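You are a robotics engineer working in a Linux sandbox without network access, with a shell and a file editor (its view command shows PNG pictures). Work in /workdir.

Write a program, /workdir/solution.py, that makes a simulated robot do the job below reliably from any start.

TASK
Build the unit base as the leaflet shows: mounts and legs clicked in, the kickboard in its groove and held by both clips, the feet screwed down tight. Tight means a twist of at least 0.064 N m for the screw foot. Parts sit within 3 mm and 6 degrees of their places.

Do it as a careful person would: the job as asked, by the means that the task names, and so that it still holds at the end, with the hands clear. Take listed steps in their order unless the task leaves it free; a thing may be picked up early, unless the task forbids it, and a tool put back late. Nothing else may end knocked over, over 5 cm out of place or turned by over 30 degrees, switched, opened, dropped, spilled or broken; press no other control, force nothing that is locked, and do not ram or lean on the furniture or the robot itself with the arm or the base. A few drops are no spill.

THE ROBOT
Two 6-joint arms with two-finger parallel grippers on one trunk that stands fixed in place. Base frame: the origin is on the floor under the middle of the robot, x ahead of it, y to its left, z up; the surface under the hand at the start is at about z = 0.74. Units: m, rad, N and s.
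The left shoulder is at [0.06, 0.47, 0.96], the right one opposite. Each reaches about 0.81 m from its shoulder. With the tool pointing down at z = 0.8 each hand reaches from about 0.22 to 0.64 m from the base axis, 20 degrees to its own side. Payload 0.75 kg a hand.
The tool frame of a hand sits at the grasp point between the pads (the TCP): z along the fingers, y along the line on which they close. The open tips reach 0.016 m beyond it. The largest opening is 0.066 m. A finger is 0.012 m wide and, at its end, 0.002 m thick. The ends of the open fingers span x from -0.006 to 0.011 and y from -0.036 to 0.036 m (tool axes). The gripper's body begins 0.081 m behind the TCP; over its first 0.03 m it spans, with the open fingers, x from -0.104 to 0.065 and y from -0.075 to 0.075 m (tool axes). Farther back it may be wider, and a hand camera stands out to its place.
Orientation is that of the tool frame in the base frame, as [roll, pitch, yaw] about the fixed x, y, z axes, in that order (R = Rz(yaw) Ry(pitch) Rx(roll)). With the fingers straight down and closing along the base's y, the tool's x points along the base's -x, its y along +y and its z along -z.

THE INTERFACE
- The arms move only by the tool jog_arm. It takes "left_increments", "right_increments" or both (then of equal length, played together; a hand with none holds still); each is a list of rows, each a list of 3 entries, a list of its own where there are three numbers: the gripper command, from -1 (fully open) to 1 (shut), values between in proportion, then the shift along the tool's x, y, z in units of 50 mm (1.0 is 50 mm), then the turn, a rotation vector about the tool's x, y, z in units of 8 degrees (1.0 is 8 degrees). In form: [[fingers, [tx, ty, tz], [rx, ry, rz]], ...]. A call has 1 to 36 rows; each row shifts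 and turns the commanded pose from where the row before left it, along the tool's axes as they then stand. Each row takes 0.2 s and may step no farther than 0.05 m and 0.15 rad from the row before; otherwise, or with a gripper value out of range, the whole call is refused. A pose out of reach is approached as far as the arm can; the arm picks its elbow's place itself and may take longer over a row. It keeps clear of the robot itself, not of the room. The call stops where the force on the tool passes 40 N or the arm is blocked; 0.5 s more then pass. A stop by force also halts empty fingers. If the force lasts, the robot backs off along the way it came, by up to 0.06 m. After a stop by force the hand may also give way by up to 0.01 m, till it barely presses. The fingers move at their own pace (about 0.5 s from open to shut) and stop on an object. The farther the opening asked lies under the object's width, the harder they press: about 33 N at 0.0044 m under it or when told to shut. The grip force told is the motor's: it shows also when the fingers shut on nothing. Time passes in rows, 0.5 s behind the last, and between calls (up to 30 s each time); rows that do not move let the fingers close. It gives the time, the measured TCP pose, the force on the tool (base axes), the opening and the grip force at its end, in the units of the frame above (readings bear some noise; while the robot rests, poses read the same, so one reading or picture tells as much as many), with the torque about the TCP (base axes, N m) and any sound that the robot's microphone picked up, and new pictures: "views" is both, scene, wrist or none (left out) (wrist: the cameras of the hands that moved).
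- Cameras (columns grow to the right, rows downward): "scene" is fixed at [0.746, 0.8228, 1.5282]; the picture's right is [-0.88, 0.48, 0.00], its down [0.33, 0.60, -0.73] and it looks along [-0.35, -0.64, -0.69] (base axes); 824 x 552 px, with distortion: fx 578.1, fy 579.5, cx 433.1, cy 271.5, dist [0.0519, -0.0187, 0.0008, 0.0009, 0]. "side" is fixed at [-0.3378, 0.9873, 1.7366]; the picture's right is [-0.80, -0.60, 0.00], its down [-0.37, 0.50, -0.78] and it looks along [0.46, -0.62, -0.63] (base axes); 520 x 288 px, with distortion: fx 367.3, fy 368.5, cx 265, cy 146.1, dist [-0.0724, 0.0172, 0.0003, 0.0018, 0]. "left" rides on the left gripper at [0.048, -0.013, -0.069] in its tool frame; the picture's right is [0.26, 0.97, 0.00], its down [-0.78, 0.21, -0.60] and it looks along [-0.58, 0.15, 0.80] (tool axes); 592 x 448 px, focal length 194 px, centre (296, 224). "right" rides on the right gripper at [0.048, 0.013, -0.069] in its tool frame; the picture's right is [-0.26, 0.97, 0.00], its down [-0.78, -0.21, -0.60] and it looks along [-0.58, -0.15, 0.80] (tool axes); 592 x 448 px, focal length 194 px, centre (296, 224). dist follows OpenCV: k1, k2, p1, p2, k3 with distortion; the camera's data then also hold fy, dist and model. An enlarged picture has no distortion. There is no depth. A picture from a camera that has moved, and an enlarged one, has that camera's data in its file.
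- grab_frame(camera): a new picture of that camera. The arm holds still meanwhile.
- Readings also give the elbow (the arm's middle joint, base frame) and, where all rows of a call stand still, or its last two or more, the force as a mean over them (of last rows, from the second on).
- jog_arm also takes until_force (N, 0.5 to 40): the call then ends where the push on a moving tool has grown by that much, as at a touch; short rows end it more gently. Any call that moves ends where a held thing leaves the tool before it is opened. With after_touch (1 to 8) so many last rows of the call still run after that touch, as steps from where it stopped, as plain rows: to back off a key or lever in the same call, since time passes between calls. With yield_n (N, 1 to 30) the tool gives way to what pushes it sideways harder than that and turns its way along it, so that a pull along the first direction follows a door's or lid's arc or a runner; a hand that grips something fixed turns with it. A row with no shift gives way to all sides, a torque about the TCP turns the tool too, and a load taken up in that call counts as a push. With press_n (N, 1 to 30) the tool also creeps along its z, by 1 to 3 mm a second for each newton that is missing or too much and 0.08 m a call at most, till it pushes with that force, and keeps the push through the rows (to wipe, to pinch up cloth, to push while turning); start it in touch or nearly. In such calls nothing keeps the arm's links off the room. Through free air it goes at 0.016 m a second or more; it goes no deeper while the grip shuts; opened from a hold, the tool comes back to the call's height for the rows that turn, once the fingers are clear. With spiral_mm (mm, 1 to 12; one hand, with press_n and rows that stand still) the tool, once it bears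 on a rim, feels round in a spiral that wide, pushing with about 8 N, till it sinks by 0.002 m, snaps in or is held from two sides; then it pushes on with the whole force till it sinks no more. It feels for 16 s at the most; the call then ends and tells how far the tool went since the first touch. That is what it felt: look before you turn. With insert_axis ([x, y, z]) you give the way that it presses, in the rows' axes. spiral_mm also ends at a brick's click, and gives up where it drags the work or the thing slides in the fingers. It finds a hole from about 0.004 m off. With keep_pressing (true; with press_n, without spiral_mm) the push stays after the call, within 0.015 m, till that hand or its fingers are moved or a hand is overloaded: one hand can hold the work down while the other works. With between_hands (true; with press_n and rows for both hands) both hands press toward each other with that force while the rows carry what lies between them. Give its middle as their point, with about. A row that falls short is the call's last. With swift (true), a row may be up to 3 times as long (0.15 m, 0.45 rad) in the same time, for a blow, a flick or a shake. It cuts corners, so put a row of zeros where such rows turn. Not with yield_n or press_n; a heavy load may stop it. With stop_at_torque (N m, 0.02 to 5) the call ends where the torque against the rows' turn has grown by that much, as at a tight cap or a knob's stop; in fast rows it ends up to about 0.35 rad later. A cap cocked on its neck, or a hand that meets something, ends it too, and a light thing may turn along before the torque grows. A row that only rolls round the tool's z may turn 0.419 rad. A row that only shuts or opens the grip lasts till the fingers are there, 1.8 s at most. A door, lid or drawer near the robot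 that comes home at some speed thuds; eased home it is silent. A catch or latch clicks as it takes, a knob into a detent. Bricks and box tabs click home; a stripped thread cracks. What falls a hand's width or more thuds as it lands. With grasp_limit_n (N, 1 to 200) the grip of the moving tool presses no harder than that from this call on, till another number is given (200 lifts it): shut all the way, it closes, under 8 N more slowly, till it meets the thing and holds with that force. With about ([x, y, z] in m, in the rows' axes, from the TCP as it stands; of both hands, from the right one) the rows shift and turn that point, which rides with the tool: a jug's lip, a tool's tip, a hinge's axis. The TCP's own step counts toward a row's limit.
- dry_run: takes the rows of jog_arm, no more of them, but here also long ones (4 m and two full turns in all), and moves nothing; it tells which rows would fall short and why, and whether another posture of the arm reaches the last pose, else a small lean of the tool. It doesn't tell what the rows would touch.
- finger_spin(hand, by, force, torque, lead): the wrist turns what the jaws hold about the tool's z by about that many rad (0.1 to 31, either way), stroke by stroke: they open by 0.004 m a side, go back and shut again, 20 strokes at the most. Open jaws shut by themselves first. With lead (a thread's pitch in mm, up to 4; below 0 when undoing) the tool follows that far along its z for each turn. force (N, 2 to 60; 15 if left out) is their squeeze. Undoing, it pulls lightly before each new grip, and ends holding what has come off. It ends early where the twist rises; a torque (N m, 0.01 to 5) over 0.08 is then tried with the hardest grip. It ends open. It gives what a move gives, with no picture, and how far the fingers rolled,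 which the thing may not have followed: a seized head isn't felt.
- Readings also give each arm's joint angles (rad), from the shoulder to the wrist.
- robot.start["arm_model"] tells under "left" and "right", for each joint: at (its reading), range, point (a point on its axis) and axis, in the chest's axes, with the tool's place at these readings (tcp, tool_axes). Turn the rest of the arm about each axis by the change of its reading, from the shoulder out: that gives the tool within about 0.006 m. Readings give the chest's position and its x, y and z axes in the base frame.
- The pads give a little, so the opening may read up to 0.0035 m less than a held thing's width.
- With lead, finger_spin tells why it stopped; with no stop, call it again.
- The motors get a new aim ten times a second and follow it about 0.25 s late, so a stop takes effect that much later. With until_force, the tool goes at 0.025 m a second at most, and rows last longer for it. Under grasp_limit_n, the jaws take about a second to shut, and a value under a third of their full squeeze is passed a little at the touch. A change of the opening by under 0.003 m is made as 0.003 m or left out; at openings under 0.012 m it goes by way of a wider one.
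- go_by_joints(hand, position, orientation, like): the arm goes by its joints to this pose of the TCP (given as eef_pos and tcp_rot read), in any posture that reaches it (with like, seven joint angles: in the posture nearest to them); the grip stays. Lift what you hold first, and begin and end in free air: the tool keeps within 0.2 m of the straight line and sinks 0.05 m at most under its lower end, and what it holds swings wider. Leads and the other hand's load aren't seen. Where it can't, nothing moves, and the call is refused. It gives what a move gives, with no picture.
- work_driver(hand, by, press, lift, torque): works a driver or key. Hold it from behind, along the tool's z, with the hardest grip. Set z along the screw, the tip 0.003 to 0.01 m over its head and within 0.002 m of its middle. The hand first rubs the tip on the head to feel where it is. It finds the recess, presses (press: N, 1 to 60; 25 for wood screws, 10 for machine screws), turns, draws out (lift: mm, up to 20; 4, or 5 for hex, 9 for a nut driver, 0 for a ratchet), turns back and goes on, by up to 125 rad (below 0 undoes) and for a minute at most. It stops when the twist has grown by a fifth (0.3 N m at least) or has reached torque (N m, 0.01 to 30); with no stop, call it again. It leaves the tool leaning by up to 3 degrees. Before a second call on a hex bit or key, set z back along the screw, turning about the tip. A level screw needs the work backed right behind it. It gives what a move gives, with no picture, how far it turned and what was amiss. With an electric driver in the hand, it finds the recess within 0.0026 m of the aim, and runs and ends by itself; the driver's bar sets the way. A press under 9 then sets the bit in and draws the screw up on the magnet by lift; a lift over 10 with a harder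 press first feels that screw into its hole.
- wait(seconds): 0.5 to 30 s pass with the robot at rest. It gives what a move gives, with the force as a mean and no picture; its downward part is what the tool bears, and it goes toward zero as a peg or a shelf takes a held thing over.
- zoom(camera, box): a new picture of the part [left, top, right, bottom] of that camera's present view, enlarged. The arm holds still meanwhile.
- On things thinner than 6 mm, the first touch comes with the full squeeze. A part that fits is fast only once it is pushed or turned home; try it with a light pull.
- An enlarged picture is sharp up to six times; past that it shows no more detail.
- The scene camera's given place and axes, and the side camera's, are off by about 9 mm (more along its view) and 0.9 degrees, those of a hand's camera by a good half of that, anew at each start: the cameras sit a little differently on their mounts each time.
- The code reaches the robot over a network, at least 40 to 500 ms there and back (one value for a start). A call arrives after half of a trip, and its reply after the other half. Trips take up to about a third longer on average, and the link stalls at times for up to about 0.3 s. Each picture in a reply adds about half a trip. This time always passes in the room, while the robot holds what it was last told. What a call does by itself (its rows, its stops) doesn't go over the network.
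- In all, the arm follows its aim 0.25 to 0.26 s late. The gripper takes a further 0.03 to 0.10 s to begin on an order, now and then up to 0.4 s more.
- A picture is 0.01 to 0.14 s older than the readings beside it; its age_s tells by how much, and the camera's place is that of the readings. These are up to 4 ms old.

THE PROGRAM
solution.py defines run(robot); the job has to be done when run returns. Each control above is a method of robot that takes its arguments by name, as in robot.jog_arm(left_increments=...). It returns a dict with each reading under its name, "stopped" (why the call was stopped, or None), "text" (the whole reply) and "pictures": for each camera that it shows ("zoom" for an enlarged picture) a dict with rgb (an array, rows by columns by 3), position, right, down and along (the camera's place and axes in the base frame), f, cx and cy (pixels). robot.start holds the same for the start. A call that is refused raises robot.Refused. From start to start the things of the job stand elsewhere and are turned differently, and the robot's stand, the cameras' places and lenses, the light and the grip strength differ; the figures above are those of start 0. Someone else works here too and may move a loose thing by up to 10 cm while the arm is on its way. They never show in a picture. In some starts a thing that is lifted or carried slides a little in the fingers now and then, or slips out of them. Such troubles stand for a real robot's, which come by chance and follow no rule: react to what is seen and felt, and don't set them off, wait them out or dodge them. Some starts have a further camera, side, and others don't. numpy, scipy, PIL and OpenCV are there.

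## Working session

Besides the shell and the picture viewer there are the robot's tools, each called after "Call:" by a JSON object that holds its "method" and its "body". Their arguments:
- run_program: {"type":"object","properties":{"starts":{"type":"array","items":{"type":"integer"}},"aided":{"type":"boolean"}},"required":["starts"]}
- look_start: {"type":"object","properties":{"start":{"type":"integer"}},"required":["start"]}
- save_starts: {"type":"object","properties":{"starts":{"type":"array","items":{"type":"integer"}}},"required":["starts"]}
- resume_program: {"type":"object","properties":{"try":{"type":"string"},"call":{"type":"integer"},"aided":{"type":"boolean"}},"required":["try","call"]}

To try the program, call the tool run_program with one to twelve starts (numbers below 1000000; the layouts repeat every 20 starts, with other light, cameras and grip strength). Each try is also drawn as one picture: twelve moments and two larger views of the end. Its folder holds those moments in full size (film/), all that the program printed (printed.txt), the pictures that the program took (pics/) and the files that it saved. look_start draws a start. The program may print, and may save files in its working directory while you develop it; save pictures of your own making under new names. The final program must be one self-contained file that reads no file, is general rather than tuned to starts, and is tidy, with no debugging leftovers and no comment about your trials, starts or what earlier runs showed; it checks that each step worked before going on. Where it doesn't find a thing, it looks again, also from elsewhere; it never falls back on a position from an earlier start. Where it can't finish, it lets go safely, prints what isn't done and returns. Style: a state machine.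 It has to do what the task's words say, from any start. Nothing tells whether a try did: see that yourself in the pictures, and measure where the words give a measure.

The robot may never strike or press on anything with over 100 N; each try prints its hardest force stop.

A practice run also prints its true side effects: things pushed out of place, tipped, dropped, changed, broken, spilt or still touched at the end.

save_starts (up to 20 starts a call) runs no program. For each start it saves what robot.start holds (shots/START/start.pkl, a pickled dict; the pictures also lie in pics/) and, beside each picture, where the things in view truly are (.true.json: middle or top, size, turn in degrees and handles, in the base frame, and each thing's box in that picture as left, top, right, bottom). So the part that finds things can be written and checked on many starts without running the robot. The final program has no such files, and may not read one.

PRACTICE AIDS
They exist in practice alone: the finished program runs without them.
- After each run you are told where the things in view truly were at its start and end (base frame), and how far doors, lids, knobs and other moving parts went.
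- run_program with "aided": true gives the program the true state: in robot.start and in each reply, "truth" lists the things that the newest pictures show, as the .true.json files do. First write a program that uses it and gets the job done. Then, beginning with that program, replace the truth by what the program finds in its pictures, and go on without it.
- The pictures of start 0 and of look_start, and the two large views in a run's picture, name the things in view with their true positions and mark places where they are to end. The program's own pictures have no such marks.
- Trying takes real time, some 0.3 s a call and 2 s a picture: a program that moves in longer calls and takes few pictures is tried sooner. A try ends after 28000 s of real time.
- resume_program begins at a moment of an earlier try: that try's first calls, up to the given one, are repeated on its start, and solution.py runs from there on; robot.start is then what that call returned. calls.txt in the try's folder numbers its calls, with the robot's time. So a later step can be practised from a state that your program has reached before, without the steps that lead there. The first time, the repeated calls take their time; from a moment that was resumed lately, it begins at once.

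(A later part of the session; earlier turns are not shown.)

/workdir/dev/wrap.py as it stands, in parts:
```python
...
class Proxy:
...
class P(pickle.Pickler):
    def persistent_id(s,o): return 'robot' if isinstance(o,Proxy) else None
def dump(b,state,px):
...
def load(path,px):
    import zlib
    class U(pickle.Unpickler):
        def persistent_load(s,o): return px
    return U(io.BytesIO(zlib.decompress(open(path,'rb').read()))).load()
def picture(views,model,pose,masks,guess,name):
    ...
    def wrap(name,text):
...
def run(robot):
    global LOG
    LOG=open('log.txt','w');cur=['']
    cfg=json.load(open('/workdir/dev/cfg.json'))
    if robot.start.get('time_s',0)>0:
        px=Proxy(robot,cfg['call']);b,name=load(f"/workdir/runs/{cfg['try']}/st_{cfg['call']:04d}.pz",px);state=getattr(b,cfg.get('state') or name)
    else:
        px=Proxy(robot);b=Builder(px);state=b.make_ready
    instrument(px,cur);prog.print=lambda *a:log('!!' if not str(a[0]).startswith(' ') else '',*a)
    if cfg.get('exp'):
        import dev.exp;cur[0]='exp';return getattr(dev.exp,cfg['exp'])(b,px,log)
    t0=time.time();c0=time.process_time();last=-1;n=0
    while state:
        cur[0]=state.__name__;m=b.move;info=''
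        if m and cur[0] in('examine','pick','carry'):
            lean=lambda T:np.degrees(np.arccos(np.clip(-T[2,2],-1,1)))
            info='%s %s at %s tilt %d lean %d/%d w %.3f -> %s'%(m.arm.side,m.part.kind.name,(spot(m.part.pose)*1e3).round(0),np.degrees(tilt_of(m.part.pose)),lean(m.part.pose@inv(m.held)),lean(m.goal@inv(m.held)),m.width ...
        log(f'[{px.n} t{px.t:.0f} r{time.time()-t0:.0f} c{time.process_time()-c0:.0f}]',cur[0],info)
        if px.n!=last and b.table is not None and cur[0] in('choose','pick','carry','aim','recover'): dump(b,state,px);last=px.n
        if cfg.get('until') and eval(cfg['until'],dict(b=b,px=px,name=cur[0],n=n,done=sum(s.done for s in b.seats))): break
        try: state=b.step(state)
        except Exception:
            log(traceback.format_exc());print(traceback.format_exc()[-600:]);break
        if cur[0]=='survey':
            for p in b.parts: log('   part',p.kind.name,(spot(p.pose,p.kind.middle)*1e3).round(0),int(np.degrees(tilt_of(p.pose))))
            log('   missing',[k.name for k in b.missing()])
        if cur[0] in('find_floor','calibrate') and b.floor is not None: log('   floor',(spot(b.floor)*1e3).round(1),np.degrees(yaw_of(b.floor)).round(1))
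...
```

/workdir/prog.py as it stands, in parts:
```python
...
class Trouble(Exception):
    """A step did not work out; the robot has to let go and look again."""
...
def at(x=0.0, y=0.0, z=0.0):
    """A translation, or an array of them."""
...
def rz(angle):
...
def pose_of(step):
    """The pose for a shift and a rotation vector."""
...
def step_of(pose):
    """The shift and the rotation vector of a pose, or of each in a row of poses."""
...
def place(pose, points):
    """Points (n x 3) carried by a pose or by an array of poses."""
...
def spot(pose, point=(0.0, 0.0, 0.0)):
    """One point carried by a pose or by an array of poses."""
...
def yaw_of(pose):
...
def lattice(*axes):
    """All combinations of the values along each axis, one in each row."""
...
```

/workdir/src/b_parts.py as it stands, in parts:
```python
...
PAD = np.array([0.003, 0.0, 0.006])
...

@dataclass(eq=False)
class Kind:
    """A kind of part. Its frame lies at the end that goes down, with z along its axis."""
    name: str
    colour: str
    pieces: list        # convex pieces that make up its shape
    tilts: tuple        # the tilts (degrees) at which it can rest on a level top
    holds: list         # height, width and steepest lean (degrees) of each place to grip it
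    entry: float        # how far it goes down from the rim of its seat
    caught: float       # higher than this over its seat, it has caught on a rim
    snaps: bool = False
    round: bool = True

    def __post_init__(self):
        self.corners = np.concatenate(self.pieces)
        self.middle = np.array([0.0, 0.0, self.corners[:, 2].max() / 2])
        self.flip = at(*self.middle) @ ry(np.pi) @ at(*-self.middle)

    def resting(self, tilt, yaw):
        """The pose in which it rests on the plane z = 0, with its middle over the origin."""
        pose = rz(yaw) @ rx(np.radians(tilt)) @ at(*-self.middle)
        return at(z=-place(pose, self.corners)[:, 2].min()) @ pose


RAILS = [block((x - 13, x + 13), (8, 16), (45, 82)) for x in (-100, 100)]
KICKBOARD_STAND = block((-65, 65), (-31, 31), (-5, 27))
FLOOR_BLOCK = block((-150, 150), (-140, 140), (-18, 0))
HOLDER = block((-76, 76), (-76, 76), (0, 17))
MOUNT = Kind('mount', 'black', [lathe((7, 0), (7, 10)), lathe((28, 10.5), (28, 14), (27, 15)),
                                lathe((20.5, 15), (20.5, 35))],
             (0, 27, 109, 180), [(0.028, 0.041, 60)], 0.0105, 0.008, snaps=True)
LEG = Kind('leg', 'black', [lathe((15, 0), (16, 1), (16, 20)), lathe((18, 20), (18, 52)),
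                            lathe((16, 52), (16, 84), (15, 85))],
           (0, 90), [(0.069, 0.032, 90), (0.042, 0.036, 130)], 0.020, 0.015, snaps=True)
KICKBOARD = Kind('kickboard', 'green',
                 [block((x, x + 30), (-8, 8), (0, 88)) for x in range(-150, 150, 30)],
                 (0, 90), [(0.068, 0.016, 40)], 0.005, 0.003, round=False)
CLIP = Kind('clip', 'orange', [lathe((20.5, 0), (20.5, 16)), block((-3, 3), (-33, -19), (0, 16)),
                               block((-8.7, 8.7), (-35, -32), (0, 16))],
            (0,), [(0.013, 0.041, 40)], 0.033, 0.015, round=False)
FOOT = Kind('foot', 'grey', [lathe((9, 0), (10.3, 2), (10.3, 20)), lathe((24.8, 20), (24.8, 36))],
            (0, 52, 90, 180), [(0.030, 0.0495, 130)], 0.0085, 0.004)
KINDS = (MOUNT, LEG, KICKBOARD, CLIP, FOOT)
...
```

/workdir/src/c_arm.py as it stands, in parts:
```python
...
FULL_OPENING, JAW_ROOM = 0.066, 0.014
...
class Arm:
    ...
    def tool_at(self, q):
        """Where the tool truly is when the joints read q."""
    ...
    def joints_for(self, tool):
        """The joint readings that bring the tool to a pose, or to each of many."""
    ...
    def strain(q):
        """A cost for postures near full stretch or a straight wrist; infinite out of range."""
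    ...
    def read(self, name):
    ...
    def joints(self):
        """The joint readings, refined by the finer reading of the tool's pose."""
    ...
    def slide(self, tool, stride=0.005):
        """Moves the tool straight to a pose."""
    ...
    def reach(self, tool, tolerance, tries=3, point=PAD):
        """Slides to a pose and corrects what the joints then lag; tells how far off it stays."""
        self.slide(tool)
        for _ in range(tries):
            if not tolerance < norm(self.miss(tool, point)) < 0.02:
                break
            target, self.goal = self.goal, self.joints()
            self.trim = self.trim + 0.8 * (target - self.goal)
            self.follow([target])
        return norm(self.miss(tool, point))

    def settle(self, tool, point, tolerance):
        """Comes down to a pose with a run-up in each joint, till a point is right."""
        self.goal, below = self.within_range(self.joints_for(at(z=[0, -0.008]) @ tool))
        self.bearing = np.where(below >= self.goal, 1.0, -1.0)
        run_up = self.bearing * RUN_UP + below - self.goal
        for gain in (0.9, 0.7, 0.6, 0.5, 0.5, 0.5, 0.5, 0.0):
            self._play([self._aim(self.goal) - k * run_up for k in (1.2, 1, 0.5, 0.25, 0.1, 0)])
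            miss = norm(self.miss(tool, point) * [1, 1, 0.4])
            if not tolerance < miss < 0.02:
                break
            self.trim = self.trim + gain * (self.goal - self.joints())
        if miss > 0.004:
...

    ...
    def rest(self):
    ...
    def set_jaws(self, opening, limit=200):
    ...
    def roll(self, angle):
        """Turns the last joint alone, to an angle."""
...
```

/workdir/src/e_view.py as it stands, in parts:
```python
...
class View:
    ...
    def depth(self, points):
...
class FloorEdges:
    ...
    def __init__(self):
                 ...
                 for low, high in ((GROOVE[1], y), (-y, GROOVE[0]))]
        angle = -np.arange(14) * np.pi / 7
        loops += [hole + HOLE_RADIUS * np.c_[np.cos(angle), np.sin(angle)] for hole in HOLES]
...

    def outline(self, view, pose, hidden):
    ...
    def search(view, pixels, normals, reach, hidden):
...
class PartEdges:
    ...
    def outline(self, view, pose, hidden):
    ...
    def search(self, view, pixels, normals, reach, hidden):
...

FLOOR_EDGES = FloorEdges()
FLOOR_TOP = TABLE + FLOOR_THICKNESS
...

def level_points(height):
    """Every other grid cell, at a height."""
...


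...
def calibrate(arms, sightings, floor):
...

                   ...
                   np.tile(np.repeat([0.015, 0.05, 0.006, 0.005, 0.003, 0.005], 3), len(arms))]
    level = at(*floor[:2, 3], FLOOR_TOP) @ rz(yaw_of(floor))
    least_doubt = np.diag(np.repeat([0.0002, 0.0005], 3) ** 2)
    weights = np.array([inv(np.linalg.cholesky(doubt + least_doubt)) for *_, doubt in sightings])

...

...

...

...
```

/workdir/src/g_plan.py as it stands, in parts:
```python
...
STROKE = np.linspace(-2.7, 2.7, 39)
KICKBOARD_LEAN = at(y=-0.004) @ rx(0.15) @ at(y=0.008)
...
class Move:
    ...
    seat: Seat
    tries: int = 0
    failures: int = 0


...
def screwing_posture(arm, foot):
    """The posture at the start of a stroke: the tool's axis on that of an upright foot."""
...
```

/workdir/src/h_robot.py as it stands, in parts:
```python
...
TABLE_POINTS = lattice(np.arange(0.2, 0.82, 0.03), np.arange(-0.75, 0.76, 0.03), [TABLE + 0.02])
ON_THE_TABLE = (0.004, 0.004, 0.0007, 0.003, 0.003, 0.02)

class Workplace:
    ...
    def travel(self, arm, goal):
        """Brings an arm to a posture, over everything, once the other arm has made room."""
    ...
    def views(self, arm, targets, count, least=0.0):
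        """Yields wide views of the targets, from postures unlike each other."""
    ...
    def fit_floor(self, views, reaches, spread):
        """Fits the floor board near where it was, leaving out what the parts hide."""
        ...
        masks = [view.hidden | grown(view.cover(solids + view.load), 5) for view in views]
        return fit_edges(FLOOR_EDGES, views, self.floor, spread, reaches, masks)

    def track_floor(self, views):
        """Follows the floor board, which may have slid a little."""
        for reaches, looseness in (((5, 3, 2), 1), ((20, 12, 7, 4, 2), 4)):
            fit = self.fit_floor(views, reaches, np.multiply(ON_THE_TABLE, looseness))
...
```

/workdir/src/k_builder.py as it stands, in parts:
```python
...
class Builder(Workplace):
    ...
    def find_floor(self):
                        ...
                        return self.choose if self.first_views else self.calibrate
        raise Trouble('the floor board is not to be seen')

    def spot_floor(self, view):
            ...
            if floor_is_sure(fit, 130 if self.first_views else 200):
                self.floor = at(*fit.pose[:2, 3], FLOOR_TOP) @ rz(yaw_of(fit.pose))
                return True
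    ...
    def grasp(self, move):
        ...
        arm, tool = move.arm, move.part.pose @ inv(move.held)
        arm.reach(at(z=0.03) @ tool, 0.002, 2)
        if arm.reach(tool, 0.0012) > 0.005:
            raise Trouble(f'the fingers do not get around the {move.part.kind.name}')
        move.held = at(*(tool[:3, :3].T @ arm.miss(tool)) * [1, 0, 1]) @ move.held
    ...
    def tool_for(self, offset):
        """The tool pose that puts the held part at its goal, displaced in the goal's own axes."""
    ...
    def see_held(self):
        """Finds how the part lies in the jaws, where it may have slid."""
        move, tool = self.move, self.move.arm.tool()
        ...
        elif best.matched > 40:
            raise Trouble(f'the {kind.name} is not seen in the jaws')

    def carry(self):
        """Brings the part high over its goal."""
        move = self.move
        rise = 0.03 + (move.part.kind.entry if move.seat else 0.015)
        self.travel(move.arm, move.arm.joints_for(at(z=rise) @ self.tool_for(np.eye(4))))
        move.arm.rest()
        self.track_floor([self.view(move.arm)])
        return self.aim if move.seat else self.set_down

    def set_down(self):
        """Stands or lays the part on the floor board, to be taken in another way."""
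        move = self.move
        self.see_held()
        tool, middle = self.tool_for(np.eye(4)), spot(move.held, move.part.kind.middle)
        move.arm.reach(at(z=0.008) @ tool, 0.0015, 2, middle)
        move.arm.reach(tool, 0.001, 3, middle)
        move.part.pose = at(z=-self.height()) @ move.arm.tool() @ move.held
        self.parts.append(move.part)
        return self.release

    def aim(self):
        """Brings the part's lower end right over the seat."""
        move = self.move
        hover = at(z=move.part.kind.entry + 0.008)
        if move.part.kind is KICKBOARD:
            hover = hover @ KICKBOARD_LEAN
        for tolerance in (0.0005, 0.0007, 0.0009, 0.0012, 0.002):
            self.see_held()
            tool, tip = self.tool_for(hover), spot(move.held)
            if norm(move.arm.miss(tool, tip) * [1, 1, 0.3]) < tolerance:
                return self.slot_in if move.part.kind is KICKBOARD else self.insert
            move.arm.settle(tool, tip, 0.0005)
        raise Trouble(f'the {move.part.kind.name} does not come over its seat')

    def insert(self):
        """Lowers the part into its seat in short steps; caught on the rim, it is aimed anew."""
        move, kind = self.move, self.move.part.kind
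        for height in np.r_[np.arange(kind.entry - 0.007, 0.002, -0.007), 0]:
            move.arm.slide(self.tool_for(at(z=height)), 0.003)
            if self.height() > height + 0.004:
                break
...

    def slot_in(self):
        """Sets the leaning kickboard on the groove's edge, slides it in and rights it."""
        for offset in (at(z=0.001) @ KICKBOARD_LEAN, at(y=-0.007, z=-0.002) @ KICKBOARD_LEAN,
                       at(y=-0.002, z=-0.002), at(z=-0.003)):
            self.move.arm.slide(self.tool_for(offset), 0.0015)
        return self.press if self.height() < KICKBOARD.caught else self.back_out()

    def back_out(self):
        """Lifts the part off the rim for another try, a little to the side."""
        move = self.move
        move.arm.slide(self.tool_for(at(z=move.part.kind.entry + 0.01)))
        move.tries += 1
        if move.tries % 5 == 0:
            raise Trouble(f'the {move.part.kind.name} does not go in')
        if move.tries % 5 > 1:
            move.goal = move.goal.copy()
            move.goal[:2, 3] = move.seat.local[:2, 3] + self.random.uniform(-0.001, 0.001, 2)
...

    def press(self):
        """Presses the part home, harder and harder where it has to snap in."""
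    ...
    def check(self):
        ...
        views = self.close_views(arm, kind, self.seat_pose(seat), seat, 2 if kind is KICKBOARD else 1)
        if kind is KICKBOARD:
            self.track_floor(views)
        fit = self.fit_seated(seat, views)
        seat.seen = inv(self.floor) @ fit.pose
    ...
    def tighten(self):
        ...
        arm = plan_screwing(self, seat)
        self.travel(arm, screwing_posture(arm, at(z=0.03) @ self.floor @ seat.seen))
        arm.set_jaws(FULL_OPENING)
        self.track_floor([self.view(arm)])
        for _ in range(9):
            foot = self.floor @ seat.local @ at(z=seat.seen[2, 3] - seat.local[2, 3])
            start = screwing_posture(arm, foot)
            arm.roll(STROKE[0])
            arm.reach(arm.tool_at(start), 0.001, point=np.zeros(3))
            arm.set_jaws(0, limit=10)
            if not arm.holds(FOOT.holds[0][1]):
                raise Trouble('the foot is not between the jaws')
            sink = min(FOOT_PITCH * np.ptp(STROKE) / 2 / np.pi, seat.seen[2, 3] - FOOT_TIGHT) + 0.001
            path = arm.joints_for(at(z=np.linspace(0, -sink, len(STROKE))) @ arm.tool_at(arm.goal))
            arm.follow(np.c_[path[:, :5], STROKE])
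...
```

```bash
cd /workdir; python3 - <<'EOF'
def sub(f,a,b,n=1):
    s=open(f).read();assert s.count(a)>=1,(f,a);open(f,'w').write(s.replace(a,b) if n==0 else s.replace(a,b,n))
def between(f,a,b,new):
    s=open(f).read();i=s.index(a);j=s.index(b,i) if b else len(s);open(f,'w').write(s[:i]+new+s[j:])
e='src/e_view.py'
between(e,'@dataclass\nclass Fit:','FLOOR_EDGES = ','''@dataclass
class Fit:
    pose: np.ndarray
    matched: int = 0          # edge points found where the pose puts them
    expected: float = np.inf  # edge points that should be in view
    doubt: np.ndarray = None  # covariance of the pose, in the model's axes

    @property
    def share(self):
        return self.matched / max(self.expected, 1)


def fit_edges(model, views, guess, spread, reaches, masks=None, axes=np.eye(4)):
    """Moves a model from a guess till its edges lie on those in the pictures.

    spread: how far off the guess may be, along and about the axes. reaches: how far (mm) edges
    are sought in each round. masks: the pixels to leave out, for each view. Fitted along with
    the pose are how much bright areas bloom and, of several views, a small shift of each.
    """
    pivot, turn = at(*model.pivot), np.kron(np.eye(2), (inv(axes) @ guess)[:3, :3])
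    wobble = 0.0007 if len(views) > 1 else 1e-6
    stiff = block_diag(turn.T / np.square(spread) @ turn, 1 / 0.25 ** 2,
                       np.eye(3 * len(views)) / wobble ** 2)
    nudges = pivot @ np.array([pose_of(step) for step in 1e-5 * np.eye(6)]) @ inv(pivot)
    pose, shifts = guess, np.zeros((len(views), 3))
    for reach in reaches:
        pairs, expected = [], 0
        for k, view in enumerate(views):
            seen, hidden = pose @ at(*shifts[k]), masks[k] if masks else view.hidden
            points, pixels, normals = model.outline(view, seen, hidden)
            if len(points) > 4:
                scale = 1000 * view.depth(place(seen, points)) / view.f
                shift, found, count = model.search(
                    view, pixels, normals, max(2.0, round(reach / np.median(scale))), hidden)
                targets = pixels + shift[:, None] * normals
                pairs.append((k, points[found], targets[found], normals[found], scale[found]))
                expected += count
        if sum(len(pair[1]) for pair in pairs) < 12:
            return Fit(guess, 0, expected)

        def misses(poses):
            return np.concatenate([
                ((targets - views[k].pixels(place(poses, points + shifts[k]))) * normals).sum(-1)
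                * scale for k, points, targets, normals, scale in pairs], -1)

        pixel, bloom = np.concatenate([pair[4] for pair in pairs]), 0.0
        owner = np.concatenate([np.eye(len(views))[[k] * len(points)] for k, points, *_ in pairs])
        for power in (1, 1, 2, 2):
            miss = misses(pose)
            slope = (miss - misses(pose @ nudges)) / 1e-5
            slope = np.vstack([slope, pixel, *(owner.T[:, None] * slope[:3])])
            miss = miss - bloom * pixel
            weight = (1 + (miss / np.maximum(reach / 3, 0.7 * pixel)) ** 2) ** -power
            weight *= min(1, 60 / len(miss)) / (0.12 + 0.25 * pixel + 0.03 * reach) ** 2
            strayed = np.r_[step_of(inv(guess @ pivot) @ pose @ pivot), bloom, shifts.ravel()]
            doubt = inv(slope * weight @ slope.T + stiff)
            step = doubt @ (slope * weight @ miss - stiff @ strayed)
            pose, bloom = pose @ pivot @ pose_of(step) @ inv(pivot), bloom + step[6]
            shifts += step[7:].reshape(-1, 3)
    matched = int((abs(misses(pose) - bloom * pixel) < 0.35 + 0.6 * pixel).sum())
    return Fit(pose, matched, expected, doubt[:6, :6])


''')
sub(e,"angle = -np.arange(14) * np.pi / 7","angle = -np.arange(20) * np.pi / 10")
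sub(e,"def level_points(height):",'''def levelled(floor):
    """A pose of the floor board, laid flat on the table."""
    return at(*floor[:2, 3], FLOOR_TOP) @ rz(yaw_of(floor))


def level_points(height):''')
sub(e,"level = at(*floor[:2, 3], FLOOR_TOP) @ rz(yaw_of(floor))\n    least","level = levelled(floor)\n    least")
h='src/h_robot.py'
sub(h,"ON_THE_TABLE = (0.004, 0.004, 0.0007, 0.003, 0.003, 0.02)","ON_THE_TABLE = (0.001, 0.001, 0.0007, 0.003, 0.003, 0.005)")
sub(h,"views, self.floor, spread, reaches, masks)","views, levelled(self.floor), spread, reaches, masks)")
between(h,"        for reaches, looseness","        raise Trouble('the floor board is not","""        for reaches, looseness in (((5, 3, 2), 1), ((20, 12, 7, 4, 2), [10, 10, 1, 1, 1, 10])):
            fit = self.fit_floor(views, reaches, np.multiply(ON_THE_TABLE, looseness))
            if fit.share > 0.8 or fit.expected < 20:
                self.floor = fit.pose
                return
""")
k='src/k_builder.py'
sub(k,"self.floor = at(*fit.pose[:2, 3], FLOOR_TOP) @ rz(yaw_of(fit.pose))","self.floor = levelled(fit.pose)")
sub(k,"""        arm.reach(at(z=0.03) @ tool, 0.002, 2)
        if arm.reach(tool, 0.0012) > 0.005:
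""","""        arm.settle(at(z=0.032) @ tool, PAD, 0.001)
        arm.slide(tool)
        if norm(arm.miss(tool)) > 0.005:
""")
between(k,"    def carry(self):","    def slot_in(self):",'''    def carry(self):
        """Brings the part high over its goal; a mount a little aside, so that its hole is seen."""
        move, kind = self.move, self.move.part.kind
        tool = at(z=0.03 + (kind.entry if move.seat else 0.015)) @ self.tool_for(np.eye(4))
        aside = place(rz(yaw_of(tool) + np.radians([0, 45, -45, 70, -70])), [-0.05 * X])[:, 0]
        postures = move.arm.joints_for(at(*np.vstack([aside * (kind is MOUNT), 0 * X]).T) @ tool)
        self.travel(move.arm, postures[np.argmax(np.r_[move.arm.strain(postures[:-1]) < np.inf, 1])])
        move.arm.rest()
        self.track_floor([self.view(move.arm)])
        self.see_held()
        return (self.set_down if not move.seat else self.slot_in if kind is KICKBOARD
                else self.insert)

    def set_down(self):
        """Stands or lays the part on the floor board, to be taken in another way."""
        move = self.move
        tool, middle = self.tool_for(np.eye(4)), spot(move.held, move.part.kind.middle)
        move.arm.settle(at(z=0.006) @ tool, middle, 0.001)
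        move.arm.slide(at(z=-0.0007) @ tool, 0.003)
        move.part.pose = at(z=-self.height()) @ move.arm.tool() @ move.held
        self.parts.append(move.part)
        return self.release

    def insert(self):
        """Finds the seat's mouth. Each time the part lands on the rim, that place is ruled out."""
        move, kind = self.move, self.move.part.kind
        places = kind.play * lattice(*[np.linspace(-6, 6, 37)] * 2, [0])
        belief = np.exp(-norm(places, axis=1) / 0.0005)
        covers = np.exp(-(norm(places[:, None] - places, axis=2) / kind.play) ** 4)
        for attempt in range(16):
            goal = at(*places[(covers @ belief).argmax()]) @ move.goal
            if attempt % 4 == 0:
                self.hover(goal)
                self.see_held()
            self.hover(goal)
            if self.lower(goal) < kind.caught:
                return self.press
            landed = (spot(inv(self.floor) @ move.arm.tool() @ move.held) - spot(move.goal))[:2]
            belief *= 1 - 0.9 * np.exp(-(norm(places[:, :2] - landed, axis=1) / kind.play) ** 4)
            move.arm.slide(self.floor @ at(z=kind.entry + 0.004) @ goal @ inv(move.held))
        raise Trouble(f'the {kind.name} does not go in')

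    def hover(self, goal):
        move, kind = self.move, self.move.part.kind
        tool, tip = self.floor @ at(z=kind.entry + 0.004) @ goal @ inv(move.held), spot(move.held)
        if norm(move.arm.miss(tool, tip) * [1, 1, 0.2]) > 0.7 * kind.play or move.arm.lifted:
            move.arm.settle(tool, tip, 0.7 * kind.play)

    def lower(self, goal):
        """Lowers the part in short steps till it is held up, and tells how high it stays."""
        move = self.move
        for height in np.r_[np.arange(move.part.kind.entry - 0.005, 0.002, -0.007), 0]:
            move.arm.slide(self.floor @ at(z=height) @ goal @ inv(move.held), 0.003)
            if self.height() > height + 0.003:
                break
        return self.height()

''')
between(k,"    def slot_in(self):","    def press(self):",'''    def slot_in(self):
        """Sets the leaning kickboard on the groove's edge, slides it in and rights it."""
        arm = self.move.arm
        for _ in range(3):
            arm.reach(self.tool_for(at(z=0.014) @ KICKBOARD_LEAN), 0.0015, 4, spot(self.move.held))
            for offset in (at(z=0.001) @ KICKBOARD_LEAN, at(y=-0.007, z=-0.002) @ KICKBOARD_LEAN,
                           at(y=-0.002, z=-0.002), at(z=-0.003)):
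                arm.slide(self.tool_for(offset), 0.0015)
                self.height()
            if self.height() < KICKBOARD.caught:
                return self.press
            arm.slide(self.tool_for(at(z=0.025)))
            self.see_held()
        raise Trouble('the kickboard does not go into the groove')

''')
sub(k,"        if norm(move.arm.miss(tool, tip) * [1, 1, 0.2]) > 0.7 * kind.play or move.arm.lifted:\n            move.arm.settle(tool, tip, 0.7 * kind.play)\n","        move.arm.settle(tool, tip, 0.7 * kind.play)\n")
sub(k,"""            if attempt % 4 == 0:
                self.hover(goal)
                self.see_held()
            self.hover(goal)
""","""            self.hover(goal)
            if attempt % 4 == 0 and self.see_held() > 0.6 * kind.play:
                self.hover(goal)
""")
sub(k,'''"""Finds how the part lies in the jaws, where it may have slid."""''','''"""Finds how the part lies in the jaws, and tells how far its end has slid."""''')
sub(k,"""            raise Trouble(f'the {kind.name} is not seen in the jaws')
""","""            raise Trouble(f'the {kind.name} is not seen in the jaws')
        return norm(spot(tool @ move.held) - spot(guess))
""")
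sub(k,"""        if kind is KICKBOARD:
            self.track_floor(views)
""","""        self.track_floor(views if kind is KICKBOARD else [self.view(arm)])
""")
sub(k,"""        self.travel(arm, screwing_posture(arm, at(z=0.03) @ self.floor @ seat.seen))
        arm.set_jaws(FULL_OPENING)
        self.track_floor([self.view(arm)])
        for _ in range(9):
            foot = self.floor @ seat.local @ at(z=seat.seen[2, 3] - seat.local[2, 3])
            start = screwing_posture(arm, foot)
            arm.roll(STROKE[0])
            arm.reach(arm.tool_at(start), 0.001, point=np.zeros(3))
""","""        self.travel(arm, screwing_posture(arm, at(z=0.03) @ self.floor @ seat.seen))
        arm.set_jaws(FULL_OPENING)
        self.track_floor([self.view(arm)])
        for stroke in range(9):
            foot = self.floor @ seat.local @ at(z=seat.seen[2, 3] - seat.local[2, 3])
            start = arm.tool_at(screwing_posture(arm, foot))
            if stroke == 0 or norm(arm.miss(start, np.zeros(3))) > 0.003:
                arm.slide(at(z=0.02) @ arm.tool_at(arm.goal) if stroke else arm.tool_at(arm.goal))
                arm.roll(STROKE[0])
                arm.settle(at(z=0.02) @ start, np.zeros(3), 0.0007)
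                arm.slide(start)
            arm.roll(STROKE[0])
""")
c='src/c_arm.py'
between(c,"            target, self.goal = self.goal, self.joints()","        return norm(self.miss(tool, point))","""            lag = self.goal - self.joints()
            self.bearing = np.clip(self.bearing + np.clip(lag / 0.003, -1, 1), -1, 1)
            self.trim = self.trim + 0.6 * lag
            self.rest()
""")
sub(c,"(0.9, 0.7, 0.6, 0.5, 0.5, 0.5, 0.5, 0.0)","(0.9, 0.7, 0.5, 0.4, 0.4, 0.4, 0.4, 0.0)")
sub(c,"* [1, 1, 0.4])","* [1, 1, 0.3])")
b='src/b_parts.py'
sub(b,"    snaps: bool = False\n","    play: float         # how far off the middle of its seat it still goes in\n    snaps: bool = False\n")
sub(b,"0.008, snaps","0.008, 0.0005, snaps");sub(b,"0.015, snaps","0.015, 0.001, snaps");sub(b,"0.003, round","0.003, 0.004, round");sub(b,"0.015, round","0.015, 0.001, round");sub(b,"0.0085, 0.004)","0.0085, 0.005, 0.001)")
sub('src/g_plan.py',"    tries: int = 0\n","")
s=open('dev/wrap.py').read()
s=s.replace("        px=Proxy(robot,cfg['call']);b,name=load(f\"/workdir/runs/{cfg['try']}/st_{cfg['call']:04d}.pz\",px);state=getattr(b,cfg.get('state') or name)","        px=Proxy(robot,cfg['call']);b,name=load(f\"/workdir/runs/{cfg['try']}/st_{cfg['call']:04d}.pz\",px);state=getattr(b,cfg.get('state') or name);b.troubles=0")
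s=s.replace("    def persistent_id(s,o): return 'robot' if isinstance(o,Proxy) else None","    def persistent_id(s,o): return 'robot' if isinstance(o,Proxy) else o.name if isinstance(o,Kind) else None")
s=s.replace("        def persistent_load(s,o): return px","        def persistent_load(s,o): return px if o=='robot' else [k for k in KINDS if k.name==o][0]")
s=s.replace("    return U(io.BytesIO(zlib.decompress(open(path,'rb').read()))).load()","""    b,name=U(io.BytesIO(zlib.decompress(open(path,'rb').read()))).load()
    for t in b.seats+b.parts+([b.move.part] if b.move else []): t.kind=[k for k in KINDS if k.name==t.kind.name][0]
    return b,name""")
s=s.replace("('choose','pick','carry','aim','recover')","('choose','pick','carry','insert','slot_in','recover')")
open('dev/wrap.py','w').write(s)
EOF
python3 build.py; python3 -c "import solution"; echo '{"try":"023_start0","call":337,"until":"done>=9 or b.troubles>2"}' > dev/cfg.json
```

```text
(no output)
```

Call:
{"method": "resume_program", "body": {"try": "023_start0", "call": 337}}

```text
start 0: the program ran to its end; ended at 1542 s after 527 calls; force stops 0; side effects: none; picture: runs/025_start0/film.png
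truly, at the start (base frame, m): unit floor middle [0.391, 0.105, 0.749], turned -90.0 degrees; kickboard middle [0.398, 0.316, 0.789], turned 178.0 degrees; kickboard clip middle [0.386, 0.453, 0.748], turned -15.0 degrees; kickboard clip middle [0.259, 0.396, 0.748], turned 172.0 degrees; leg mount middle [0.365, 0.593, 0.757], turned 29.0 degrees; unit leg middle [0.261, -0.11, 0.758], turned -125.0 degrees; screw foot middle [0.609, -0.205, 0.758], turned 141.0 degrees; leg mount middle [0.478, 0.414, 0.764], turned -92.0 degrees; unit leg middle [0.366, -0.128, 0.782], turned -105.0 degrees; screw foot middle [0.519, -0.376, 0.758], turned 63.0 degrees; leg mount middle [0.567, 0.496, 0.764], turned -92.0 degrees; unit leg middle [0.467, -0.109, 0.758], turned -126.0 degrees; screw foot middle [0.301, -0.334, 0.758], turned -62.0 degrees; leg mount middle [0.564, 0.41, 0.764], turned -92.0 degrees; unit leg middle [0.586, -0.113, 0.758], turned 15.0 degrees; screw foot middle [0.294, -0.255, 0.758], turned -175.0 degrees
truly, at the end (base frame, m): unit floor middle [0.363, 0.128, 0.749], turned -90.0 degrees; kickboard middle [0.398, 0.316, 0.789], turned 178.0 degrees; kickboard clip middle [0.386, 0.453, 0.748], turned -15.0 degrees; kickboard clip middle [0.259, 0.396, 0.748], turned 172.0 degrees; leg mount middle [0.294, 0.227, 0.765], turned -47.0 degrees; unit leg middle [0.321, 0.175, 0.786], turned 49.0 degrees; screw foot middle [0.609, -0.205, 0.758], turned 141.0 degrees; leg mount middle [0.296, 0.027, 0.765], turned -145.0 degrees; unit leg middle [0.296, 0.027, 0.805], turned -92.0 degrees; screw foot middle [0.519, -0.376, 0.758], turned 63.0 degrees; leg mount middle [0.452, 0.229, 0.765], turned -117.0 degrees; unit leg middle [0.467, -0.109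, 0.758], turned -126.0 degrees; screw foot middle [0.301, -0.334, 0.758], turned -62.0 degrees; leg mount middle [0.454, 0.029, 0.765], turned -112.0 degrees; unit leg middle [0.454, 0.029, 0.805], turned -72.0 degrees; screw foot middle [0.294, -0.255, 0.758], turned -175.0 degrees
done 6/15 troubles 3 calls 864 t 1542 real 693 cpu 75
```

```bash
cd /workdir; cat > dev/lg.sh <<'EOF'
#!/bin/bash
# compact log: lg.sh RUN [from-call] [to-call]
f=$(ls -d /workdir/runs/$1*|head -1)/log.txt
awk -v a=${2:-0} -v b=${3:-99999} '/^\[/{n=substr($1,2)+0} n>=a&&n<=b' $f | grep -v "^   part\|set_jaws\|\] choose\|push \[0. 0. 0.\]" | sed 's/trim \[.*\] calls/calls/; s/  */ /g; s/\[ /[/g' | cut -c1-150
EOF
chmod +x dev/lg.sh; dev/lg.sh 025
```

```text
[337 t612 r0 c0] examine left mount at [571. 494. 747.] tilt 0 lean 0/0 w 0.041 -> seat[-100. 90. -10.]
 fit f0347_01_examine_mount 311 0.82 d [0.1 -0. -1.1] [1. 2.5 -1.7]
[347 t632 r11 c1] pick left mount at [569. 494. 746.] tilt 2 lean 2/0 w 0.041 -> seat[-100. 90. -10.]
 fit f0353_02_pick_mount 198 0.99 d [-0.9 0. 0.9] [-1.3 -0.4 0.4]
 settle [0.4 -0.82 0.13] calls 2
[359 t650 r22 c1] carry left mount at [569. 494. 747.] tilt 2 lean 2/0 w 0.041 -> seat[-100. 90. -10.]
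 fit f0364_03_carry_floor 90 1.00 d [-0.8 -0.2 0.2] [0. 0.1 -0.1]
 fit f0365_04_carry_mount 155 0.99 d [0.8 0.3 0. ] [-0.8 2.7 0.1]
[365 t658 r29 c1] insert 
 settle [-0.66 0.11 0.14] calls 8
 fit f0374_05_insert_mount 157 1.00 d [0. 0.1 -0. ] [-0.4 0. 0.1]
 height 5.5 xy [0.2 -0.4] F [0.2 0.6 2.7]
 height 2.2 xy [-0. -0.2] F [-0.7 1.9 6. ]
 height 2.2 xy [-0. -0.2] F [-0.7 1.9 6. ]
[376 t677 r43 c2] press 
 push [-0. -0. -12.] p [454.51 226.8 778.08] F [1.3 0. 10. ] calls 1
 push [-0. -0. -17.] p [454.92 226.69 777.12] F [4.1 -2.7 13.4] calls 1
 push [-0. -0. -22.] p [455.13 226.77 776.57] F [1.6 -1.7 16.8] calls 1
 * 380 ['heard: snap'] None
 push [-0. -0. -26.] p [455.48 227. 775.1 ] F [1.3 0.3 21. ] calls 1
[380 t682 r48 c2] release 
[384 t687 r51 c2] check 
 fit f0390_06_check_floor 49 1.00 d [-0.2 -0.7 -0.1] [0. 0. 0.1]
 fit f0390_07_check_mount 183 0.94 d [0. 0.1 0.3] [0.2 -0.7 1.6]
[390 t694 r57 c3] examine left mount at [566. 408. 747.] tilt 0 lean 9/10 w 0.041 -> seat[100. 90. -10.]
 fit f0400_08_examine_mount 312 0.82 d [-1.2 -1.7 -1.3] [2.3 2.3 3.1]
[400 t712 r68 c4] pick left mount at [564. 407. 746.] tilt 3 lean 6/10 w 0.041 -> seat[100. 90. -11.]
 fit f0406_09_pick_mount 194 0.97 d [0.2 1.8 0.5] [-1.3 0.5 0.4]
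 settle [-0.03 0.87 -0.29] calls 2
[412 t730 r80 c4] carry left mount at [564. 408. 747.] tilt 2 lean 7/10 w 0.041 -> seat[100. 90. -11.]
 fit f0417_10_carry_floor 68 1.00 d [-0.5 0.2 0.2] [0.1 -0. -0. ]
 fit f0418_11_carry_mount 156 0.99 d [0.7 0.1 1. ] [-0.2 1.5 -0.1]
[418 t740 r90 c4] insert 
 settle [-0.02 -0.67 1.41] calls 8
 fit f0427_12_insert_mount 142 0.90 d [-0. 0.1 0. ] [-0.4 0. -0. ]
 height 10.4 xy [2.2 3.1] F [-3.7 6.2 3.8]
 height 10.4 xy [2.2 3.1] F [-3.7 6.2 3.8]
 settle [0.35 -0.48 -0.23] calls 8
 height 6.2 xy [0.2 -0. ] F [-0.7 -0.2 1.9]
 height 2.7 xy [0.2 0.1] F [-0.8 0. 3.9]
 height 2.7 xy [0.2 0.1] F [-0.8 0. 3.9]
[439 t778 r124 c4] press 
 push [-0. -0. -12.] p [454.21 27.73 775.79] F [-0.7 0.6 9.8] calls 1
 push [-0. -0. -17.] p [454.43 27.63 775.26] F [3.3 -2.4 15. ] calls 1
 push [-0. -0. -22.] p [454.59 27.68 775.03] F [2.6 -2.8 18.9] calls 1
 push [-0. -0. -26.] p [454.67 27.74 774.83] F [-0.9 1.1 21. ] calls 1
 * 444 ['heard: snap'] None
 push [-0. -0. -30.] p [454.97 27.75 773.42] F [4.9 -4.8 22.7] calls 1
[444 t784 r131 c5] release 
[448 t790 r135 c5] check 
 fit f0454_13_check_floor 29 1.00 d [-0.1 -0.1 -0.1] [-0. -0. 0.1]
 fit f0454_14_check_mount 183 0.84 d [-0.1 -0.1 0.2] [-0.3 -0.5 -2.7]
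 fit f0454_15_check_mount 184 0.86 d [-0.1 -0.1 -7.7] [-0.4 -0.5 -0.8]
[454 t798 r142 c6] examine right leg at [365. -129. 741.] tilt 0 lean 0/0 w 0.032 -> seat[100. -68. 4.]
 fit f0465_16_examine_leg 327 0.85 d [0.3 0.5 -0.8] [-0.1 0. 5.2]
 fit f0465_17_examine_leg 276 0.72 d [-0.2 0.3 0.9] [0.1 0. 1.8]
[465 t824 r157 c7] pick right leg at [366. -129. 740.] tilt 0 lean 0/0 w 0.032 -> seat[100. -68. 4.]
 fit f0471_18_pick_leg 108 0.71 d [0.4 0.2 -0.3] [1.5 -1.6 -0. ]
 settle [0.38 0.19 -1.18] calls 5
[480 t847 r169 c7] carry right leg at [368. -127. 740.] tilt 2 lean 2/0 w 0.032 -> seat[100. -68. 4.]
 fit f0485_19_carry_floor 167 0.99 d [0.2 -0.6 -0.2] [0.1 0. -0. ]
 fit f0486_20_carry_leg 59 0.92 d [0.6 -0.3 -0.1] [-0.5 0.5 -0.1]
[486 t854 r176 c7] insert 
 settle [0.12 0.17 2.11] calls 2
 fit f0489_21_insert_leg 57 0.93 d [-0.7 -0.7 0.9] [1.4 -0.3 0.1]
 settle [-0.39 0.23 0.87] calls 1
 height 19.2 xy [-0.9 1.1] F [0.3 1.9 7.2]
 height 19.2 xy [-0.9 1.1] F [0.3 1.9 7.2]
 settle [0.35 0.46 0.65] calls 3
 height 19.3 xy [-0.5 0.6] F [1.6 4.9 10.4]
 height 19.3 xy [-0.5 0.6] F [1.6 4.9 10.4]
 settle [0.18 0.58 0.58] calls 1
 height 19.2 xy [0.2 0.3] F [-0.7 0.9 8.3]
 height 19.2 xy [0.2 0.3] F [-0.7 0.9 8.3]
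 settle [0.06 0.2 -0.05] calls 4
 height 19.0 xy [-0.1 -0.2] F [0.9 2.8 8.5]
 height 19.0 xy [-0.1 -0.2] F [0.9 2.8 8.5]
 settle [-0.44 0.09 -1.02] calls 6
 fit f0513_22_insert_leg 57 0.92 d [-0.8 -0.5 1.2] [-0.8 1. 0. ]
 settle [-0.12 -0.6 0.03] calls 4
 height 19.9 xy [-2. 0.7] F [2.1 6.1 8.4]
 height 19.9 xy [-2. 0.7] F [2.1 6.1 8.4]
 settle [-0.01 -0.11 -0.29] calls 2
 height 20.0 xy [-1.1 0.2] F [-0.6 1.3 8.2]
 height 20.0 xy [-1.1 0.2] F [-0.6 1.3 8.2]
 settle [-0.34 0.3 0.7 ] calls 1
 height 20.0 xy [-0.6 0.7] F [1.7 3.9 9.3]
 height 20.0 xy [-0.6 0.7] F [1.7 3.9 9.3]
 settle [-0.48 0.16 0.25] calls 1
 height 19.9 xy [-0.6 0.9] F [1.8 2.1 9.4]
 height 19.9 xy [-0.6 0.9] F [1.8 2.1 9.4]
 settle [0.19 -0.45 0.49] calls 1
 fit f0531_23_insert_leg 57 0.88 d [1.3 1.6 -1.1] [-8. 5.3 -0. ]
 settle [0.32 -0.25 0.37] calls 1
 height 17.4 xy [-0.5 0.4] F [0.6 2.2 3.6]
 height 9.0 xy [-0.4 1. ] F [0.5 2.2 3. ]
 height 1.3 xy [-0.4 1. ] F [1.1 1.5 2.6]
 height 1.3 xy [-0.4 1. ] F [1.1 1.5 2.6]
[535 t932 r247 c8] press 
 push [-0. -0. -12.] p [296.34 26.39 830.04] F [-1. -3.6 12.8] calls 1
 * 537 ['heard: snap'] None
 push [-0. -0. -17.] p [296.24 26.24 829.36] F [0.3 1.1 16.4] calls 1
[537 t934 r250 c8] release 
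[541 t940 r254 c8] check 
 fit f0547_24_check_floor 226 1.00 d [-0.1 0.5 0. ] [0. 0. -0.1]
 fit f0547_25_check_leg 142 1.00 d [-0.3 -0.1 -0.1] [-0. 0.1 -0.4]
[547 t949 r261 c10] examine right leg at [627. -104. 758.] tilt 89 lean 29/60 w 0.032 -> seat[100. 90. 5.]
 fit f0557_26_examine_leg 361 0.90 d [-0. -0.4 -0.2] [0. 0. 1.7]
 fit f0557_27_examine_leg 290 0.73 d [0. -0.3 0.2] [-0.1 -0. -1.8]
[557 t966 r272 c11] pick right leg at [627. -104. 758.] tilt 89 lean 30/60 w 0.032 -> seat[100. 90. 4.]
 fit f0564_28_pick_leg 176 0.95 d [-0.2 -0.3 0. ] [0.6 -0.2 0. ]
 settle [0.54 -0.13 0.64] calls 3
[571 t993 r288 c11] carry right leg at [627. -104. 758.] tilt 90 lean 30/60 w 0.032 -> seat[100. 90. 4.]
 fit f0576_29_carry_floor 166 0.99 d [0. -0.1 -0.2] [-0.1 0. 0.1]
 fit f0577_30_carry_leg 105 0.85 d [-0.3 -0.3 0.3] [-0.4 0.8 0.1]
[577 t1005 r299 c11] insert 
 settle [0.01 0.1 1.48] calls 3
 fit f0581_31_insert_leg 85 0.86 d [0. -0.1 0.1] [-0.2 0.1 0.1]
 height 19.1 xy [-1.6 1.8] F [-4.7 -4.5 5.1]
 height 19.1 xy [-1.6 1.8] F [-4.7 -4.5 5.1]
 settle [-0.08 0.4 1.12] calls 1
 height 15.3 xy [-0.3 -0.2] F [-8. -4.8 2.6]
 height 7.8 xy [-0.5 -0. ] F [-9.1 -6.3 2.9]
 height 1.9 xy [-0.8 0. ] F [-8.6 -6.4 4.7]
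 height 1.9 xy [-0.8 0. ] F [-8.6 -6.4 4.7]
[587 t1019 r312 c12] press 
 * 588 ['heard: snap'] None
 push [-0. -0. -12.] p [454.59 28.14 830.3 ] F [1. 1.5 14.8] calls 1
[588 t1021 r314 c12] release 
[592 t1026 r317 c12] check 
 fit f0598_32_check_floor 141 0.99 d [-0.2 0. -0.2] [0. -0.1 0.1]
 fit f0598_33_check_leg 143 0.83 d [-0.1 -0. -0.1] [0.1 -0. -1.7]
 fit f0598_34_check_leg 140 0.81 d [-0.2 0. -8.1] [0.2 -0. -1.3]
 fit f0598_35_check_leg 76 0.41 d [-0.6 0.1 -12. ] [-0. -0.6 -0.7]
[598 t1034 r323 c13] examine left leg at [236. -145. 758.] tilt 89 lean 14/14 w 0.036 -> station tilt 90[21. -72. 18.]
 fit f0609_36_examine_leg 322 0.75 d [-0.5 0. -0.4] [-0.1 -0. -36. ]
 fit f0609_37_examine_leg 232 0.54 d [0.3 -0.9 0.8] [0.2 -0.1 3.7]
[609 t1060 r340 c15] pick left leg at [237. -145. 758.] tilt 89 lean 16/14 w 0.036 -> station tilt 90[21. -72. 18.]
 fit f0615_38_pick_leg 148 0.75 d [0.7 -0.7 0.3] [0.3 0.1 -0. ]
 settle [-0.33 0.1 -0.59] calls 5
[624 t1085 r355 c15] carry left leg at [237. -145. 758.] tilt 90 lean 16/14 w 0.036 -> station tilt 90[21. -72. 18.]
 fit f0629_39_carry_floor 92 0.99 d [-0.2 -0.2 -0.2] [0. -0. -0.1]
 fit f0630_40_carry_leg 133 0.86 d [-0.1 0.5 0.2] [-0.2 0.1 0.1]
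[630 t1094 r363 c15] set_down 
 settle [0.37 0.14 -0.14] calls 2
 height 0.2 xy [-0.2 0.2] F [-1.1 -1.1 4.2]
[633 t1099 r367 c15] release 
[637 t1104 r371 c16] examine left leg at [292. 106. 776.] tilt 90 lean 40/49 w 0.036 -> seat[-100. -68. 4.]
 fit f0647_41_examine_leg 333 0.90 d [-6.8 -3.3 -0.2] [-0.3 -0.1 3.1]
 fit f0647_42_examine_leg 264 0.71 d [6.7 -3.5 0.2] [0.3 -0.1 -4.1]
[647 t1119 r382 c17] pick left leg at [296. 99. 776.] tilt 89 lean 39/50 w 0.036 -> seat[-100. -68. 4.]
 fit f0653_43_pick_leg 205 0.94 d [-0.2 -0.1 0.2] [0. -0.1 0. ]
 settle [-0.41 -0.23 1.69] calls 2
[659 t1139 r395 c17] carry left leg at [296. 99. 776.] tilt 89 lean 39/50 w 0.036 -> seat[-100. -68. 4.]
 fit f0664_44_carry_floor 17 0.94 d [0. 0.2 -0. ] [-0. -0. -0.1]
 fit f0665_45_carry_leg 71 0.55 d [-1.3 1.5 -1. ] [-5.9 -2.2 0.2]
 fit f0665_46_carry_leg 71 0.55 d [-1.2 1.4 5.9] [-5.6 -2. 0.3]
 fit f0665_47_carry_leg 67 0.54 d [1.1 -1.5 7.7] [6.5 2.2 -0.2]
[665 t1149 r404 c18] insert 
 settle [-0.17 0.06 0.25] calls 2
 fit f0668_48_insert_leg 88 0.56 d [1.9 -3. -3.5] [11.9 5.5 -0. ]
 fit f0668_49_insert_leg 88 0.55 d [1.9 -3. 3.5] [11.9 5.5 -0. ]
 fit f0668_50_insert_leg 45 0.34 d [1.6 -2.2 9.2] [11.4 5. -0.1]
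 settle [0.21 0.46 -0.65] calls 3
 height 16.0 xy [0.3 0.7] F [-3.8 4.4 2.3]
 height 14.3 xy [0.4 1. ] F [-4.7 3.6 10.6]
 height 14.3 xy [0.4 1. ] F [-4.7 3.6 10.6]
[673 t1162 r414 c18] press 
 push [-0. -0. -12.] p [296.96 227.15 824.1 ] F [1.7 -2.5 14. ] calls 1
 push [-0. -0. -17.] p [296.98 227.14 824.11] F [1.7 -0.5 20. ] calls 1
 push [-0. -0. -22.] p [296.83 227.21 824.02] F [2.6 -2.7 23. ] calls 1
 push [-0. -0. -26.] p [296.7 226.91 823.83] F [6.9 -6.6 26.1] calls 1
 push [-0. -0. -30.] p [296.67 227.07 823.81] F [5.3 -5.7 30. ] calls 1
 push [-0. -0. -34.] p [296.74 226.58 823.6 ] F [8. -8.1 32.3] calls 1
[679 t1169 r421 c18] release 
[683 t1174 r424 c18] check 
 fit f0689_51_check_floor 181 0.91 d [0.6 -0.4 -0.2] [-0. -0. 0.]
 fit f0689_52_check_leg 6 0.05 d [5.5 4.9 4.7] [-1.9 5.4 4.2]
 fit f0689_53_check_leg 10 0.09 d [7.7 5. 7.2] [-3. 5.3 0. ]
 fit f0689_54_check_leg 14 0.13 d [1.4 -2.9 20.8] [0.4 -7. -2.1]
!! check: the leg is not in its seat
[689 t1182 r430 c19] recover 
[694 t1191 r434 c19] find_floor 
 fit f0697_55_find_floor_floor 257 1.00 d [-0.1 0.3 -0.3] [0.1 0.2 0.1]
 floor [364.6 127.3 758. ] -89.9
[697 t1200 r440 c20] survey 
 missing ['leg']
[712 t1220 r459 c26] survey 
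 missing []
[774 t1336 r549 c46] examine left leg at [306. 216. 778.] tilt 90 lean 9/0 w 0.032 -> station tilt 90[21. -72. 18.]
 fit f0780_56_examine_leg 124 0.37 d [1.1 -1. 0.1] [11. 0.1 -17.3]
 fit f0780_57_examine_leg 155 0.44 d [-3.1 11.8 -0.9] [-12.6 -1.9 -5.4]
!! examine: the leg is not where it was
[780 t1365 r564 c47] recover 
[784 t1373 r569 c47] find_floor 
 fit f0787_58_find_floor_floor 198 0.99 d [-0. -0.1 -0.1] [-0. 0.1 -0.1]
 floor [364.5 127.3 758. ] -89.9
[787 t1379 r573 c48] survey 
 missing ['leg']
[802 t1407 r595 c54] survey 
 missing []
!! choose: there is no way to take a leg to its seat
[864 t1542 r693 c75] recover 
done 6/15 troubles 3 calls 864 t 1542 real 693 cpu 75
```

```bash
cd /workdir/runs/025_start0; python3 ../../mont.py ../../v/b.png 3 0.8 f0471_18* f0486_20* f0531_23* f0577_30* f0665_45* f0668_48* f0615_38* f0630_40* f0689_52*
```

```text
(no output)
```

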